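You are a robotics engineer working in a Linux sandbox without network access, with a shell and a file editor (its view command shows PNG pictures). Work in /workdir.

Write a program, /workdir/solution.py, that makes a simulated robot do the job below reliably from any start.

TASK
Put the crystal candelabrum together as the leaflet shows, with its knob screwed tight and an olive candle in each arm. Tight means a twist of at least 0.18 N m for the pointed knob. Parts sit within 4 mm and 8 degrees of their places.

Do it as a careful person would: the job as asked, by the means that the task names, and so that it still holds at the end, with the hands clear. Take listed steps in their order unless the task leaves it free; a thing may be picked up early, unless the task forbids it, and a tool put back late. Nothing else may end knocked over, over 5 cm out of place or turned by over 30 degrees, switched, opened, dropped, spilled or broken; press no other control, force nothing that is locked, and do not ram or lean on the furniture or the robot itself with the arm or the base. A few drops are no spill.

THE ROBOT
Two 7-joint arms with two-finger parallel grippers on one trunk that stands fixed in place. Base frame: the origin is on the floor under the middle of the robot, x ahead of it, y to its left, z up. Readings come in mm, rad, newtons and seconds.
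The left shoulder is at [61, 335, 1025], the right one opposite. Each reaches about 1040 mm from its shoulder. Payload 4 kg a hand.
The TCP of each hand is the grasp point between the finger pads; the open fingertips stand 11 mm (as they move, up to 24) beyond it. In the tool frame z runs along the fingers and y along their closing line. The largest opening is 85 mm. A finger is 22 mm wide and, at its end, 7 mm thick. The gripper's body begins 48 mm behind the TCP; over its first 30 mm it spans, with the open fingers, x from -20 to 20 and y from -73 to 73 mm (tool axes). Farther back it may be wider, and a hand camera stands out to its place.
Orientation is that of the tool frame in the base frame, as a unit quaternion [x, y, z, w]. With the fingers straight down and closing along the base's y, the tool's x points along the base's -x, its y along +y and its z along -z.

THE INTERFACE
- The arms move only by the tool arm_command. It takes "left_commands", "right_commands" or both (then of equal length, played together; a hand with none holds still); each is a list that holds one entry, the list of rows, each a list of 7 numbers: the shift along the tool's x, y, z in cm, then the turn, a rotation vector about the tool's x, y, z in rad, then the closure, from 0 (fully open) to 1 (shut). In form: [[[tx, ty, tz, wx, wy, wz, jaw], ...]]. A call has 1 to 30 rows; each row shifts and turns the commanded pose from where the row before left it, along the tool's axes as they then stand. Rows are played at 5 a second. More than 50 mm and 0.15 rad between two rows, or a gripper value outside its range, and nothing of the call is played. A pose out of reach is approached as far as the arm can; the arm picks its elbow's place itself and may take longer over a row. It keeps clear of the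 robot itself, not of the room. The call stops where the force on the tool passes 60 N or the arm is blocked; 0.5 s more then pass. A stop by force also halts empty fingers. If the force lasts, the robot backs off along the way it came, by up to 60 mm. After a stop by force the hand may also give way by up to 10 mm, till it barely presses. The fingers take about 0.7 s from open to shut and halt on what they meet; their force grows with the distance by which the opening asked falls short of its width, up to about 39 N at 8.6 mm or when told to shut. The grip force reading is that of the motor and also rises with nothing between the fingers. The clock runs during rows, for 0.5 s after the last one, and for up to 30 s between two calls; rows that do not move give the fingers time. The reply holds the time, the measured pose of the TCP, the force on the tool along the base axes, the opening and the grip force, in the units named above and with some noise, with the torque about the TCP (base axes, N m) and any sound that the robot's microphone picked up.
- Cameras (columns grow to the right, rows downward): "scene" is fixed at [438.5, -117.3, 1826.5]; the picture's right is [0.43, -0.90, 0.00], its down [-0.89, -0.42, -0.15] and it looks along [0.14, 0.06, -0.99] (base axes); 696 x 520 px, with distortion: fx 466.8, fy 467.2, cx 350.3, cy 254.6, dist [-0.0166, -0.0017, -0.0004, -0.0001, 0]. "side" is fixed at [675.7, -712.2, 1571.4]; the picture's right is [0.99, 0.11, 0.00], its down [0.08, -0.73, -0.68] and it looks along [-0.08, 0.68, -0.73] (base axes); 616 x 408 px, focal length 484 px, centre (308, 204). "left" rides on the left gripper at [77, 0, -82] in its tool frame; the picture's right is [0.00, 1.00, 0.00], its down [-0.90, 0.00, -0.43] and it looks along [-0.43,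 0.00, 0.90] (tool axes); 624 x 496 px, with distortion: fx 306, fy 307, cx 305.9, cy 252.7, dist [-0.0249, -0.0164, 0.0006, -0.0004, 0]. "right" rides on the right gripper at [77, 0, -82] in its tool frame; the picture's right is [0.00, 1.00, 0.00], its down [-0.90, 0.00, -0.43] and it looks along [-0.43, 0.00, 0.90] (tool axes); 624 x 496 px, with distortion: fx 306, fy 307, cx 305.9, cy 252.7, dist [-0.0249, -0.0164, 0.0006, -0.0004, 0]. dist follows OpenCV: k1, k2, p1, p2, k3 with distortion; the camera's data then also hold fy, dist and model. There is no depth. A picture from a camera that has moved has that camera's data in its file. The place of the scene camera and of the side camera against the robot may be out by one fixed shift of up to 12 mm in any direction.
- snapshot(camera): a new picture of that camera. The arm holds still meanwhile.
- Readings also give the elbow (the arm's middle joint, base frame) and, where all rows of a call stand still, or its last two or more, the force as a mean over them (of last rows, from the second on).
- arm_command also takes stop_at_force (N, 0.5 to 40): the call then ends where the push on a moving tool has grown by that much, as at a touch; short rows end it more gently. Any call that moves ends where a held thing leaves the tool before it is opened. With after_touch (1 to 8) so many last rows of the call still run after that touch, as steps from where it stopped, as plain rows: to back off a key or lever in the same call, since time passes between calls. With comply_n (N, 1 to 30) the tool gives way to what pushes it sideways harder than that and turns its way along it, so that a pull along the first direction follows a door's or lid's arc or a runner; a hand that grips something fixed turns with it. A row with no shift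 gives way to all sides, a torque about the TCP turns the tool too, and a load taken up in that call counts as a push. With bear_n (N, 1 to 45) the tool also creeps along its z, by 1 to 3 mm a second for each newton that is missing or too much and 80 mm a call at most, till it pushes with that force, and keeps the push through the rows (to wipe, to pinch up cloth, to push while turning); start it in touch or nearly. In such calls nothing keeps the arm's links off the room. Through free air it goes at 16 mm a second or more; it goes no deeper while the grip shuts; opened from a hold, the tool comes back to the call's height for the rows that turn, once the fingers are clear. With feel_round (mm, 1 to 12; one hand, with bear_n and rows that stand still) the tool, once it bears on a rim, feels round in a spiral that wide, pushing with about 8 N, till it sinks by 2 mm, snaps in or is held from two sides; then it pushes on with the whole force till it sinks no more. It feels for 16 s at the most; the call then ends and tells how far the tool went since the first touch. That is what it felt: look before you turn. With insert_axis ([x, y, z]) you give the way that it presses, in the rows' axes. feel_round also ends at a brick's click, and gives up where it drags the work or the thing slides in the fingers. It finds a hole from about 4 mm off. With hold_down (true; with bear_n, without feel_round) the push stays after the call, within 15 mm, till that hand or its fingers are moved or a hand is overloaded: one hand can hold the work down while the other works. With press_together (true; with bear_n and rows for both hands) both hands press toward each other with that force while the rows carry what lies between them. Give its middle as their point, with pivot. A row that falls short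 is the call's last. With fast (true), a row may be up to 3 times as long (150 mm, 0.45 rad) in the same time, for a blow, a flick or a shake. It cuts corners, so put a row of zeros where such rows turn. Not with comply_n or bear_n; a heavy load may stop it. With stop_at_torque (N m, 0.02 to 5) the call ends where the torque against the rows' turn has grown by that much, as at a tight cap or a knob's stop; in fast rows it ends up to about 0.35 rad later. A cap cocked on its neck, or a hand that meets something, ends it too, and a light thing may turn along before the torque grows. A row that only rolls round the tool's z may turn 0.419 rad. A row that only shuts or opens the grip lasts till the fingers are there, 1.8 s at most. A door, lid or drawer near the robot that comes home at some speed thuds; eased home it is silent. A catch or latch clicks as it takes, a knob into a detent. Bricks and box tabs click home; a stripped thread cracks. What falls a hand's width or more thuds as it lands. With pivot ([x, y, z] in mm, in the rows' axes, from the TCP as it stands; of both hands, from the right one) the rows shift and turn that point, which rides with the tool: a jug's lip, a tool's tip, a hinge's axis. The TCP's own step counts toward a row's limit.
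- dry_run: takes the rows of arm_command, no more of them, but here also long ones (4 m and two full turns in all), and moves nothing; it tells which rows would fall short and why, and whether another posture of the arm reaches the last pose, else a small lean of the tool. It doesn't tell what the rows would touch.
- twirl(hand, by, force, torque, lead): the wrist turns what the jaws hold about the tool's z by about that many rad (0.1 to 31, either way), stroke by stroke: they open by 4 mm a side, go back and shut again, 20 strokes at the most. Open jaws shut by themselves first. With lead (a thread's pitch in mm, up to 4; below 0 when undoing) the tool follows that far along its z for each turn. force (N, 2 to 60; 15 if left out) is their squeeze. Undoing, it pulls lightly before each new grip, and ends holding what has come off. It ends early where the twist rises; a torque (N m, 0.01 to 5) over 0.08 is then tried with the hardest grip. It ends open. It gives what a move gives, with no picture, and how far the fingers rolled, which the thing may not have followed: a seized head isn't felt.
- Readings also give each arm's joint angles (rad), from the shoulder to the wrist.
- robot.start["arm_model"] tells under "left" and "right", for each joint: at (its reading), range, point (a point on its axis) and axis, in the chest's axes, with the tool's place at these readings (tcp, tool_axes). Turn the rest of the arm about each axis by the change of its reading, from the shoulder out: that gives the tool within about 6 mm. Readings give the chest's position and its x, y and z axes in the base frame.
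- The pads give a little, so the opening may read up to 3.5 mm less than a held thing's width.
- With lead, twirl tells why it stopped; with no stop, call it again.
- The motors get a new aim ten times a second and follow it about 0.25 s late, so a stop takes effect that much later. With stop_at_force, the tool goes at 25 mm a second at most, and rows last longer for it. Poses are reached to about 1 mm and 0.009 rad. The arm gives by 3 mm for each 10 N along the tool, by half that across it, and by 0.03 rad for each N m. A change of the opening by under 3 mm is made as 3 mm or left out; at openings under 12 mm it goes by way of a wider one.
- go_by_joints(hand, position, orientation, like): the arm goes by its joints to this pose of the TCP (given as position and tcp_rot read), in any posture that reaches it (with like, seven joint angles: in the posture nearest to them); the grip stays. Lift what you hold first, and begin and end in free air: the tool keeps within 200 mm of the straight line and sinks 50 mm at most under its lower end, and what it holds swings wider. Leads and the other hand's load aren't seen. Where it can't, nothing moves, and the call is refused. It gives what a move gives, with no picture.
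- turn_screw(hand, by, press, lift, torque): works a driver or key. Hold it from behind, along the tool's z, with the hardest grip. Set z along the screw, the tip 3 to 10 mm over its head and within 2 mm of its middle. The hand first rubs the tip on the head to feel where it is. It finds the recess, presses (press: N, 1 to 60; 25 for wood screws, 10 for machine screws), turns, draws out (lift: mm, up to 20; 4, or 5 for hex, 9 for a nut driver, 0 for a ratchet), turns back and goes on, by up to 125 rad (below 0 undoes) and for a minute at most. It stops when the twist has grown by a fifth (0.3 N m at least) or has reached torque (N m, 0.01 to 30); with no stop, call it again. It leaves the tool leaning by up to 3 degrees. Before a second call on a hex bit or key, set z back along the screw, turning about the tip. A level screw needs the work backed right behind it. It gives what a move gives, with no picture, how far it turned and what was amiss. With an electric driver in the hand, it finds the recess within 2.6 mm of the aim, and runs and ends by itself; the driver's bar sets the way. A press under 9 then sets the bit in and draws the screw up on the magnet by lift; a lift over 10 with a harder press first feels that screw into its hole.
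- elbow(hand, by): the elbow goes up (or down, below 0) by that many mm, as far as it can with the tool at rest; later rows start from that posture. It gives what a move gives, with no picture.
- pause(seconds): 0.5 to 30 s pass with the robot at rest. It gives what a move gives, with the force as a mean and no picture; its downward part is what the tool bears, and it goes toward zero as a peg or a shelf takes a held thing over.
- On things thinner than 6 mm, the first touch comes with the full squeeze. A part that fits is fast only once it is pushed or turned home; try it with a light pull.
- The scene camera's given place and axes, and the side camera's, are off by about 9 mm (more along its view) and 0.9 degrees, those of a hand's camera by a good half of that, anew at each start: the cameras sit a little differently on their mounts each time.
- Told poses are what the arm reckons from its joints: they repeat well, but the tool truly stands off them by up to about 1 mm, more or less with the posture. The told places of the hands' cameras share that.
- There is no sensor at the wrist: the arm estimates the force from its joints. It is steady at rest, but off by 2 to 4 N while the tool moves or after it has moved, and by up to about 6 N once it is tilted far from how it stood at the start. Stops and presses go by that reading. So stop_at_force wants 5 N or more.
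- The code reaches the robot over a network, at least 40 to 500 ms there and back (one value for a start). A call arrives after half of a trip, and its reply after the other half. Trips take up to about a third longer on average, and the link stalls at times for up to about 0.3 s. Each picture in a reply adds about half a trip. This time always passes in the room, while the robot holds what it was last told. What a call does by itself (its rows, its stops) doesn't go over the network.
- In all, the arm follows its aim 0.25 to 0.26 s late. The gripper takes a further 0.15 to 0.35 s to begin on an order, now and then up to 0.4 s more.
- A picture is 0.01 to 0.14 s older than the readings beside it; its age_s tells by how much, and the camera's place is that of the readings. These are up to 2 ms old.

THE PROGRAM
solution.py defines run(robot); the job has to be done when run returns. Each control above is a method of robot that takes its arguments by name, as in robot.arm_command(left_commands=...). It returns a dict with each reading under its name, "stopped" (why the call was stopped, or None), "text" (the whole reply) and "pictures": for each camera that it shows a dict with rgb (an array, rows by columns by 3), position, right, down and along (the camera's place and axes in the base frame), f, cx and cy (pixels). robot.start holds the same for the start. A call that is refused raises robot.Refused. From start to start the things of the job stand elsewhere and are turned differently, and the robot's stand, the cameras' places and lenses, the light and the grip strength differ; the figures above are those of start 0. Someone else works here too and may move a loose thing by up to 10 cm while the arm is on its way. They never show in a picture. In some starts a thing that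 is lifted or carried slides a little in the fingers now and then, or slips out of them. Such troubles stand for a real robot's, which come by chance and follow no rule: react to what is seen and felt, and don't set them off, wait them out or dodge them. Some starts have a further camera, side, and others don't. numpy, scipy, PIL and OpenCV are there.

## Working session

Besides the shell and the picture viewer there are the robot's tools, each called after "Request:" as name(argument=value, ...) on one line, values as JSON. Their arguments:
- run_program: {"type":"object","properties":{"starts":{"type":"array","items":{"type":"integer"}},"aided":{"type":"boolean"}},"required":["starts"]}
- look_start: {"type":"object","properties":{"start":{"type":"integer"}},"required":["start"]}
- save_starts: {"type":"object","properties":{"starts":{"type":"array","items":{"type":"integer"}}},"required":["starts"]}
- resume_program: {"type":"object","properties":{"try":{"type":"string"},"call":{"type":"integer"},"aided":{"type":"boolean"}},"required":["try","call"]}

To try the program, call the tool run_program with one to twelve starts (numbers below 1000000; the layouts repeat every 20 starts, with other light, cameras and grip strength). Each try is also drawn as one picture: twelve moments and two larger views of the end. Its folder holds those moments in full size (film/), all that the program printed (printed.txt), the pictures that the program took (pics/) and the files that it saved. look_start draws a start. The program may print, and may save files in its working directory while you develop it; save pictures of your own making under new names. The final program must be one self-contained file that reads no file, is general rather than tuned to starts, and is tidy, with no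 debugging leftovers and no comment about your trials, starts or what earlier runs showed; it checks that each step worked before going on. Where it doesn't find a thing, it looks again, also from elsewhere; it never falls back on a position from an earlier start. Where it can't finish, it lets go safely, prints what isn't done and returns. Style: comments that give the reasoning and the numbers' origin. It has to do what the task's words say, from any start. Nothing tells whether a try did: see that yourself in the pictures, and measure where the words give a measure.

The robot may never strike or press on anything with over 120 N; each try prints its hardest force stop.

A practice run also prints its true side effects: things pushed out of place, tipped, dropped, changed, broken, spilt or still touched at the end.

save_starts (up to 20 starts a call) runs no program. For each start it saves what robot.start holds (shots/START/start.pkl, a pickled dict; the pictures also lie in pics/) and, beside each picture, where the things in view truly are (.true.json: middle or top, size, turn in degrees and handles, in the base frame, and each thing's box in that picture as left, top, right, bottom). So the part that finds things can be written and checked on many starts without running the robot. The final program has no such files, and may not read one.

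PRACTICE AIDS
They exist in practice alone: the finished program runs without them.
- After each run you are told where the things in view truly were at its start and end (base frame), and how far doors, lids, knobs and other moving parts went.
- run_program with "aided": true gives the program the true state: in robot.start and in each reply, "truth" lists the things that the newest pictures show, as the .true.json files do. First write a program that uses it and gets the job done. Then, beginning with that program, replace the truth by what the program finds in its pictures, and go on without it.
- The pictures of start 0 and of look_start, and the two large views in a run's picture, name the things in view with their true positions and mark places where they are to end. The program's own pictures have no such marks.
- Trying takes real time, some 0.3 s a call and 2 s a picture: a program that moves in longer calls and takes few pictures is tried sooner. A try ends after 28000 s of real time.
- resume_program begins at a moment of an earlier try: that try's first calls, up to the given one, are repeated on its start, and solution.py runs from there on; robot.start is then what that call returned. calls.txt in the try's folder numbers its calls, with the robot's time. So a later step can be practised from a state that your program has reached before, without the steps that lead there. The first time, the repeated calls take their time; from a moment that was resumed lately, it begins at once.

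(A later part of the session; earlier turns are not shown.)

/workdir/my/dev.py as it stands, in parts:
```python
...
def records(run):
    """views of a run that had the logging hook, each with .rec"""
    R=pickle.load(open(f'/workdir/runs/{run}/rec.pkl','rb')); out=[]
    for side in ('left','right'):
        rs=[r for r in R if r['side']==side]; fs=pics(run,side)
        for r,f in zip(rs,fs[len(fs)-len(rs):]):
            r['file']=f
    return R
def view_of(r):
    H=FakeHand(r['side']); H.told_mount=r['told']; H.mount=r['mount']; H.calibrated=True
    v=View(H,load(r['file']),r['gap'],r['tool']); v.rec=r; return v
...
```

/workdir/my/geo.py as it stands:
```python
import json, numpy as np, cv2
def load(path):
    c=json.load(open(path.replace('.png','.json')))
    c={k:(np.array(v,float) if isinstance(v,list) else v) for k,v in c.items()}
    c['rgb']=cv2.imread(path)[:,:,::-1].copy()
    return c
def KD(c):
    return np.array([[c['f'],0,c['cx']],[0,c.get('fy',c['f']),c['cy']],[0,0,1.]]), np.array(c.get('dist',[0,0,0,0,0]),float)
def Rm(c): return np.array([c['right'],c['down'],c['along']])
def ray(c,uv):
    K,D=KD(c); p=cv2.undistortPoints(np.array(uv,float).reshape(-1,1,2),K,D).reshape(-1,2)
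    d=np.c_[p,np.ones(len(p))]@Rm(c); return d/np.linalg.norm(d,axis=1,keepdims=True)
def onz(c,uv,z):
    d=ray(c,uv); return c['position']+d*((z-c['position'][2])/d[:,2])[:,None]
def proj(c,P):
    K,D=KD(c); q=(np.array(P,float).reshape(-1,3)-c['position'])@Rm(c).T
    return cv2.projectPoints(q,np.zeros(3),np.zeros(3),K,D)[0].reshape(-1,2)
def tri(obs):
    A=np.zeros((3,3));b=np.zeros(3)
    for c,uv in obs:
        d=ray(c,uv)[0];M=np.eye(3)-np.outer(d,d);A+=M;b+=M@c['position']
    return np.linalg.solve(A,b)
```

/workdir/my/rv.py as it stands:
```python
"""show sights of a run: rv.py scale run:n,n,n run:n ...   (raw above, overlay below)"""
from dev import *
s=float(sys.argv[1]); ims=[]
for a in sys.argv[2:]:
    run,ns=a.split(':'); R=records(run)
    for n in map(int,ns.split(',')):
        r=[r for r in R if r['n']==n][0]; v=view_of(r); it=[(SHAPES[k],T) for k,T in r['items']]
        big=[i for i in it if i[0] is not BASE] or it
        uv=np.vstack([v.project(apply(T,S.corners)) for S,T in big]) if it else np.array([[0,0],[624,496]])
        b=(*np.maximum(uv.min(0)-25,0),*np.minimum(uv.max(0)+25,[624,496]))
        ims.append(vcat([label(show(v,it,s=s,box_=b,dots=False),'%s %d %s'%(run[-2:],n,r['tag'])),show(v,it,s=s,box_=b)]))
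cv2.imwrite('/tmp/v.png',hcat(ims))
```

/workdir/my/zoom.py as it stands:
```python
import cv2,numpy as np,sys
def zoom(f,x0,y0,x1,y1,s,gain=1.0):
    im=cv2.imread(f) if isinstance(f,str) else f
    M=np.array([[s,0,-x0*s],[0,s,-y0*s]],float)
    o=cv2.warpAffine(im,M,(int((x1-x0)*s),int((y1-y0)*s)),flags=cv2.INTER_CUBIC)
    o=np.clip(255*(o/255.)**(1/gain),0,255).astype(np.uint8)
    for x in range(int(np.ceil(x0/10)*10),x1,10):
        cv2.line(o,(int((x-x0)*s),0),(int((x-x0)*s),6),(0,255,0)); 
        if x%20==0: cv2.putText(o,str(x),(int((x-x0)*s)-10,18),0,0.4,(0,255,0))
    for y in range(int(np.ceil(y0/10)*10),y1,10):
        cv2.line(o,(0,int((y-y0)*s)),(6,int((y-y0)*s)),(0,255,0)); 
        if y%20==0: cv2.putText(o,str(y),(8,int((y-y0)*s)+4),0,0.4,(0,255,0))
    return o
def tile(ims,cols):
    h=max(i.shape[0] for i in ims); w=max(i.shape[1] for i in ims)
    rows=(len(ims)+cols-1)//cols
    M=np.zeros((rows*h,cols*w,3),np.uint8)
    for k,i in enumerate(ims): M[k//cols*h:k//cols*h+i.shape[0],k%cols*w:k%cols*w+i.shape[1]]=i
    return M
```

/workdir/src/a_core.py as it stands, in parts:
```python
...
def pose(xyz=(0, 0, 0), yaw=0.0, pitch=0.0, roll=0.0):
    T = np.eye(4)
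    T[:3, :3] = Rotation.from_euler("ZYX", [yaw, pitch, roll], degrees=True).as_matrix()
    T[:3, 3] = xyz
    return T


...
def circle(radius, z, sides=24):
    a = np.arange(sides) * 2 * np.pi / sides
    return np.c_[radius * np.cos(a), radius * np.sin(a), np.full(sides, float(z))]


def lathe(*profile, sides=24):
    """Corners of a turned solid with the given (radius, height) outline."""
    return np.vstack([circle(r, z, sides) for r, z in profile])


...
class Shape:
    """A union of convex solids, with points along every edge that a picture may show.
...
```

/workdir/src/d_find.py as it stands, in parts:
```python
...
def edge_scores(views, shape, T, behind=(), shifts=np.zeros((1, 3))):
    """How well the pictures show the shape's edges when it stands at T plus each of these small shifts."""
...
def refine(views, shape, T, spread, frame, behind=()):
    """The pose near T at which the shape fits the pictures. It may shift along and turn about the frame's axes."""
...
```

View /tmp/v.png

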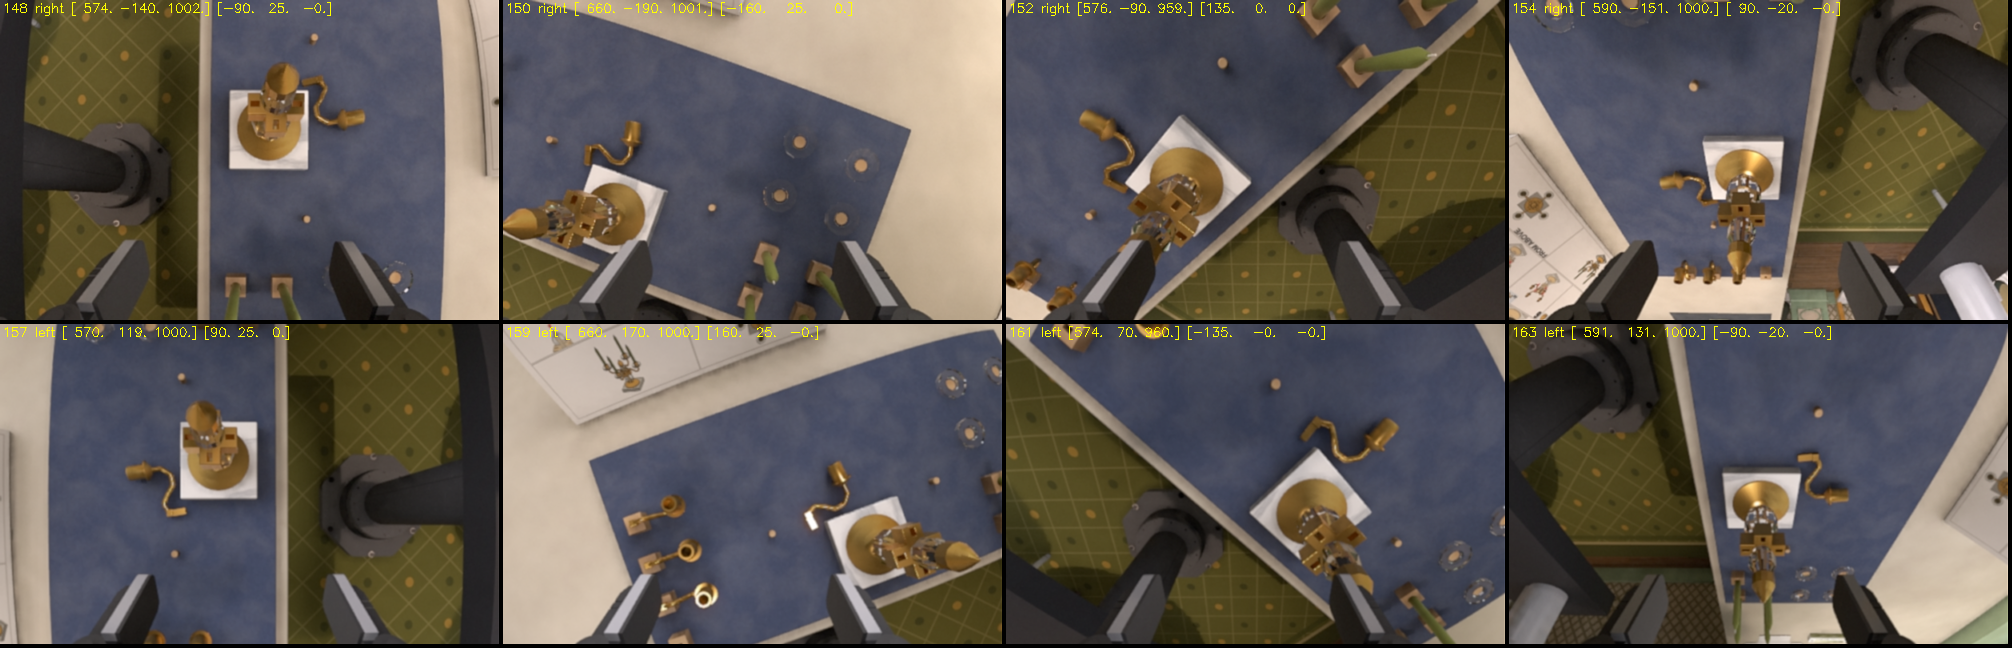

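```bash
cd /workdir; cat > my/t21.py <<'EOF'
from dev import *
import re
# ring size: fit with several outer radii, pre-pick (height known) and in hand
R=[(run,r) for run in ('015_start32','015_start33') for r in records(run) if r['items'] and r['items'][0][0]=='ring' and r['tag'].strip() in('pre','sight','placed')]
V=[(r['tag'].strip(),view_of(r),r['items'][0][1]) for run,r in R]
def sh(ro,ri,h=10,hole=True): return Shape([lathe((16.6,0),(ro,h-.5),(ro,h),sides=12)],[circle(ri,h,12)] if hole else [])
for ro in (24,24.4,24.8,25.2):
    S=sh(ro,12,hole=False); out={}
    for tag,v,T in V:
        T2=refine([v],S,T,[2,2,0,0,0,3],pose(T[:3,3])); out.setdefault(tag,[]).append(edge_scores([v],S,T2)[0])
    print('ro',ro,{k:np.mean(x).round(3) for k,x in out.items()})
for ri in (11,11.4,11.8,12.2,12.6):
    S=sh(24.6,ri); out={}
    for tag,v,T in V:
        T2=refine([v],S,T,[2,2,0,0,0,3],pose(T[:3,3])); out.setdefault(tag,[]).append(edge_scores([v],S,T2)[0])
    print('ri',ri,{k:np.mean(x).round(3) for k,x in out.items()})
EOF
python3 my/t21.py; python3 my/rv.py 4.2 015_start32:173,208 015_start33:220
```

```text
ro 24 {'pre': np.float64(0.339), 'sight': np.float64(0.544), 'placed': np.float64(0.573)}
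ro 24.4 {'pre': np.float64(0.329), 'sight': np.float64(0.54), 'placed': np.float64(0.597)}
ro 24.8 {'pre': np.float64(0.305), 'sight': np.float64(0.5), 'placed': np.float64(0.581)}
ro 25.2 {'pre': np.float64(0.297), 'sight': np.float64(0.414), 'placed': np.float64(0.488)}
ri 11 {'pre': np.float64(0.382), 'sight': np.float64(0.487), 'placed': np.float64(0.536)}
ri 11.4 {'pre': np.float64(0.359), 'sight': np.float64(0.5), 'placed': np.float64(0.538)}
ri 11.8 {'pre': np.float64(0.342), 'sight': np.float64(0.5), 'placed': np.float64(0.532)}
ri 12.2 {'pre': np.float64(0.337), 'sight': np.float64(0.486), 'placed': np.float64(0.539)}
ri 12.6 {'pre': np.float64(0.323), 'sight': np.float64(0.485), 'placed': np.float64(0.548)}
```

View /tmp/v.png

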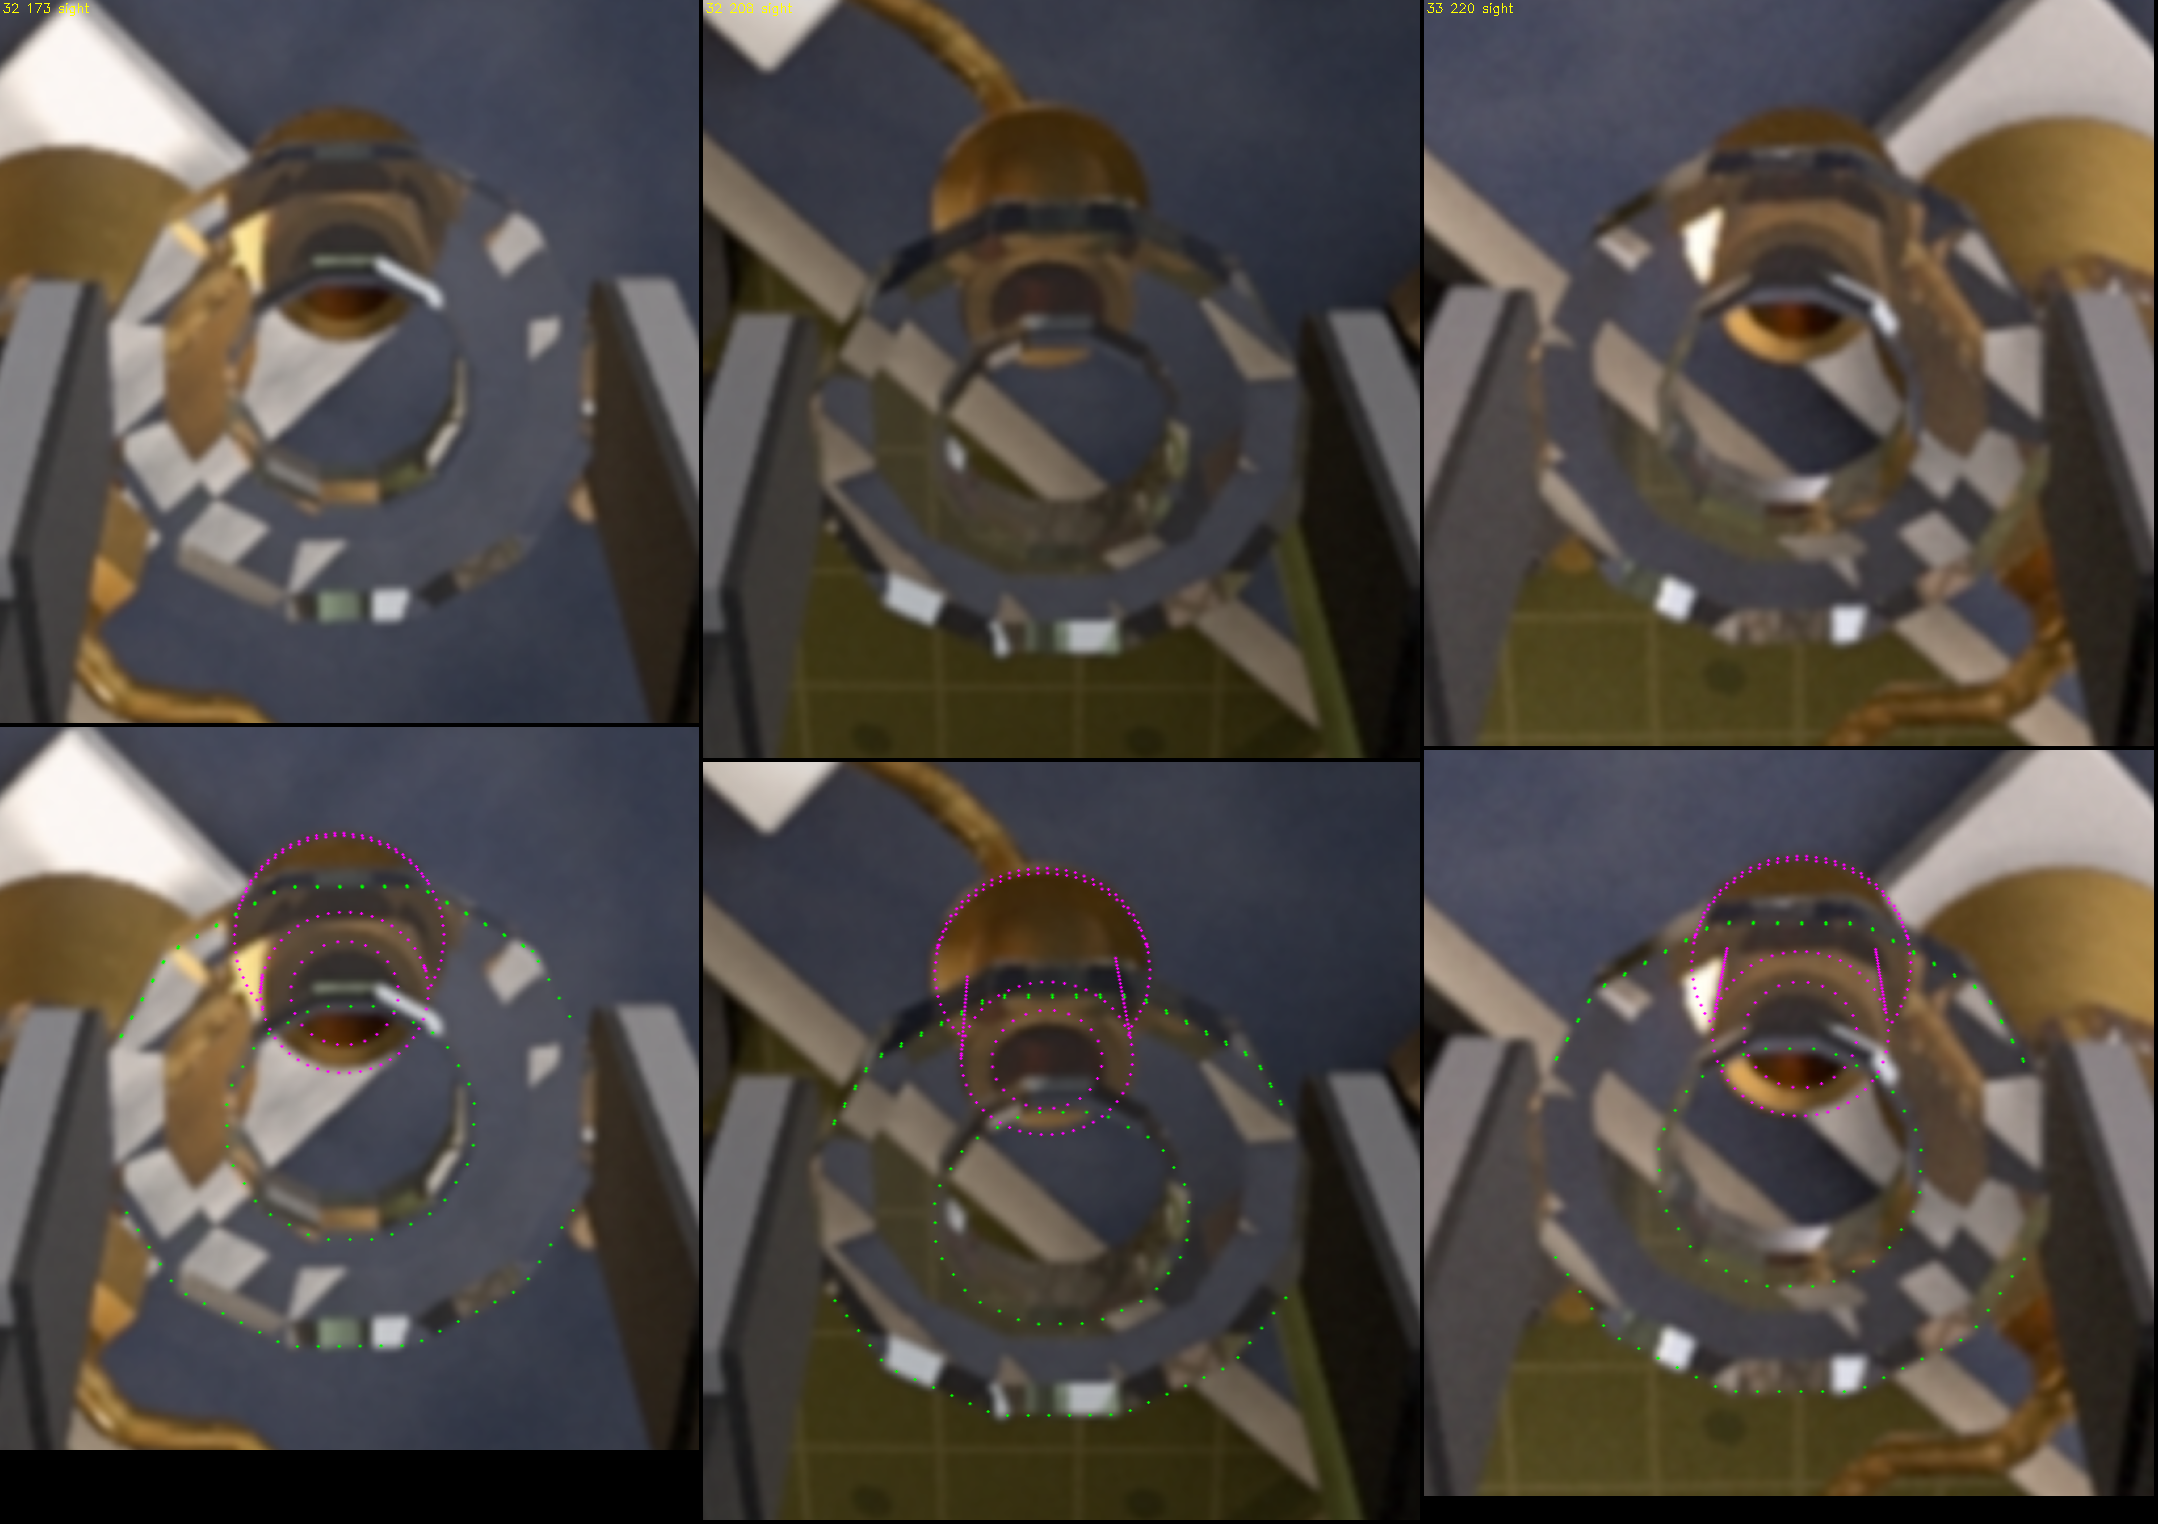

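```bash
cd /workdir; wc -l src/*.py my/*.py; cat my/build.sh
```

```text
   381 src/a_core.py
    72 src/b_parts.py
   128 src/c_hand.py
   225 src/d_find.py
   109 src/e_plan.py
   111 src/f_bench.py
   357 src/g_job.py
    51 my/aided.py
   104 my/aided_full.py
    42 my/ba.py
    33 my/base0.py
    53 my/base1.py
    17 my/col.py
    28 my/data.py
    42 my/dev.py
    70 my/ef.py
    28 my/exp1.py
    22 my/geo.py
    87 my/hook.py
    14 my/m1.py
    97 my/mock.py
    18 my/mont.py
     9 my/mv.py
    29 my/rect.py
    12 my/rv.py
     6 my/sv.py
    10 my/t1.py
     7 my/t10.py
     9 my/t11.py
    14 my/t12.py
    13 my/t13.py
    10 my/t2.py
     9 my/t20.py
    16 my/t21.py
    28 my/t3.py
    15 my/t4.py
    26 my/t5.py
    36 my/t6.py
    11 my/t7.py
    34 my/t8.py
    45 my/t9.py
    11 my/tab.py
    19 my/zoom.py
  2458 total
#!/bin/bash
cd /workdir; if [ "$1" = final ]; then cat src/[a-z]_*.py > solution.py; else cat src/[a-z]_*.py my/hook.py "${@:2}" > solution.py; fi; python3 -c "import solution" && wc -l solution.py
```

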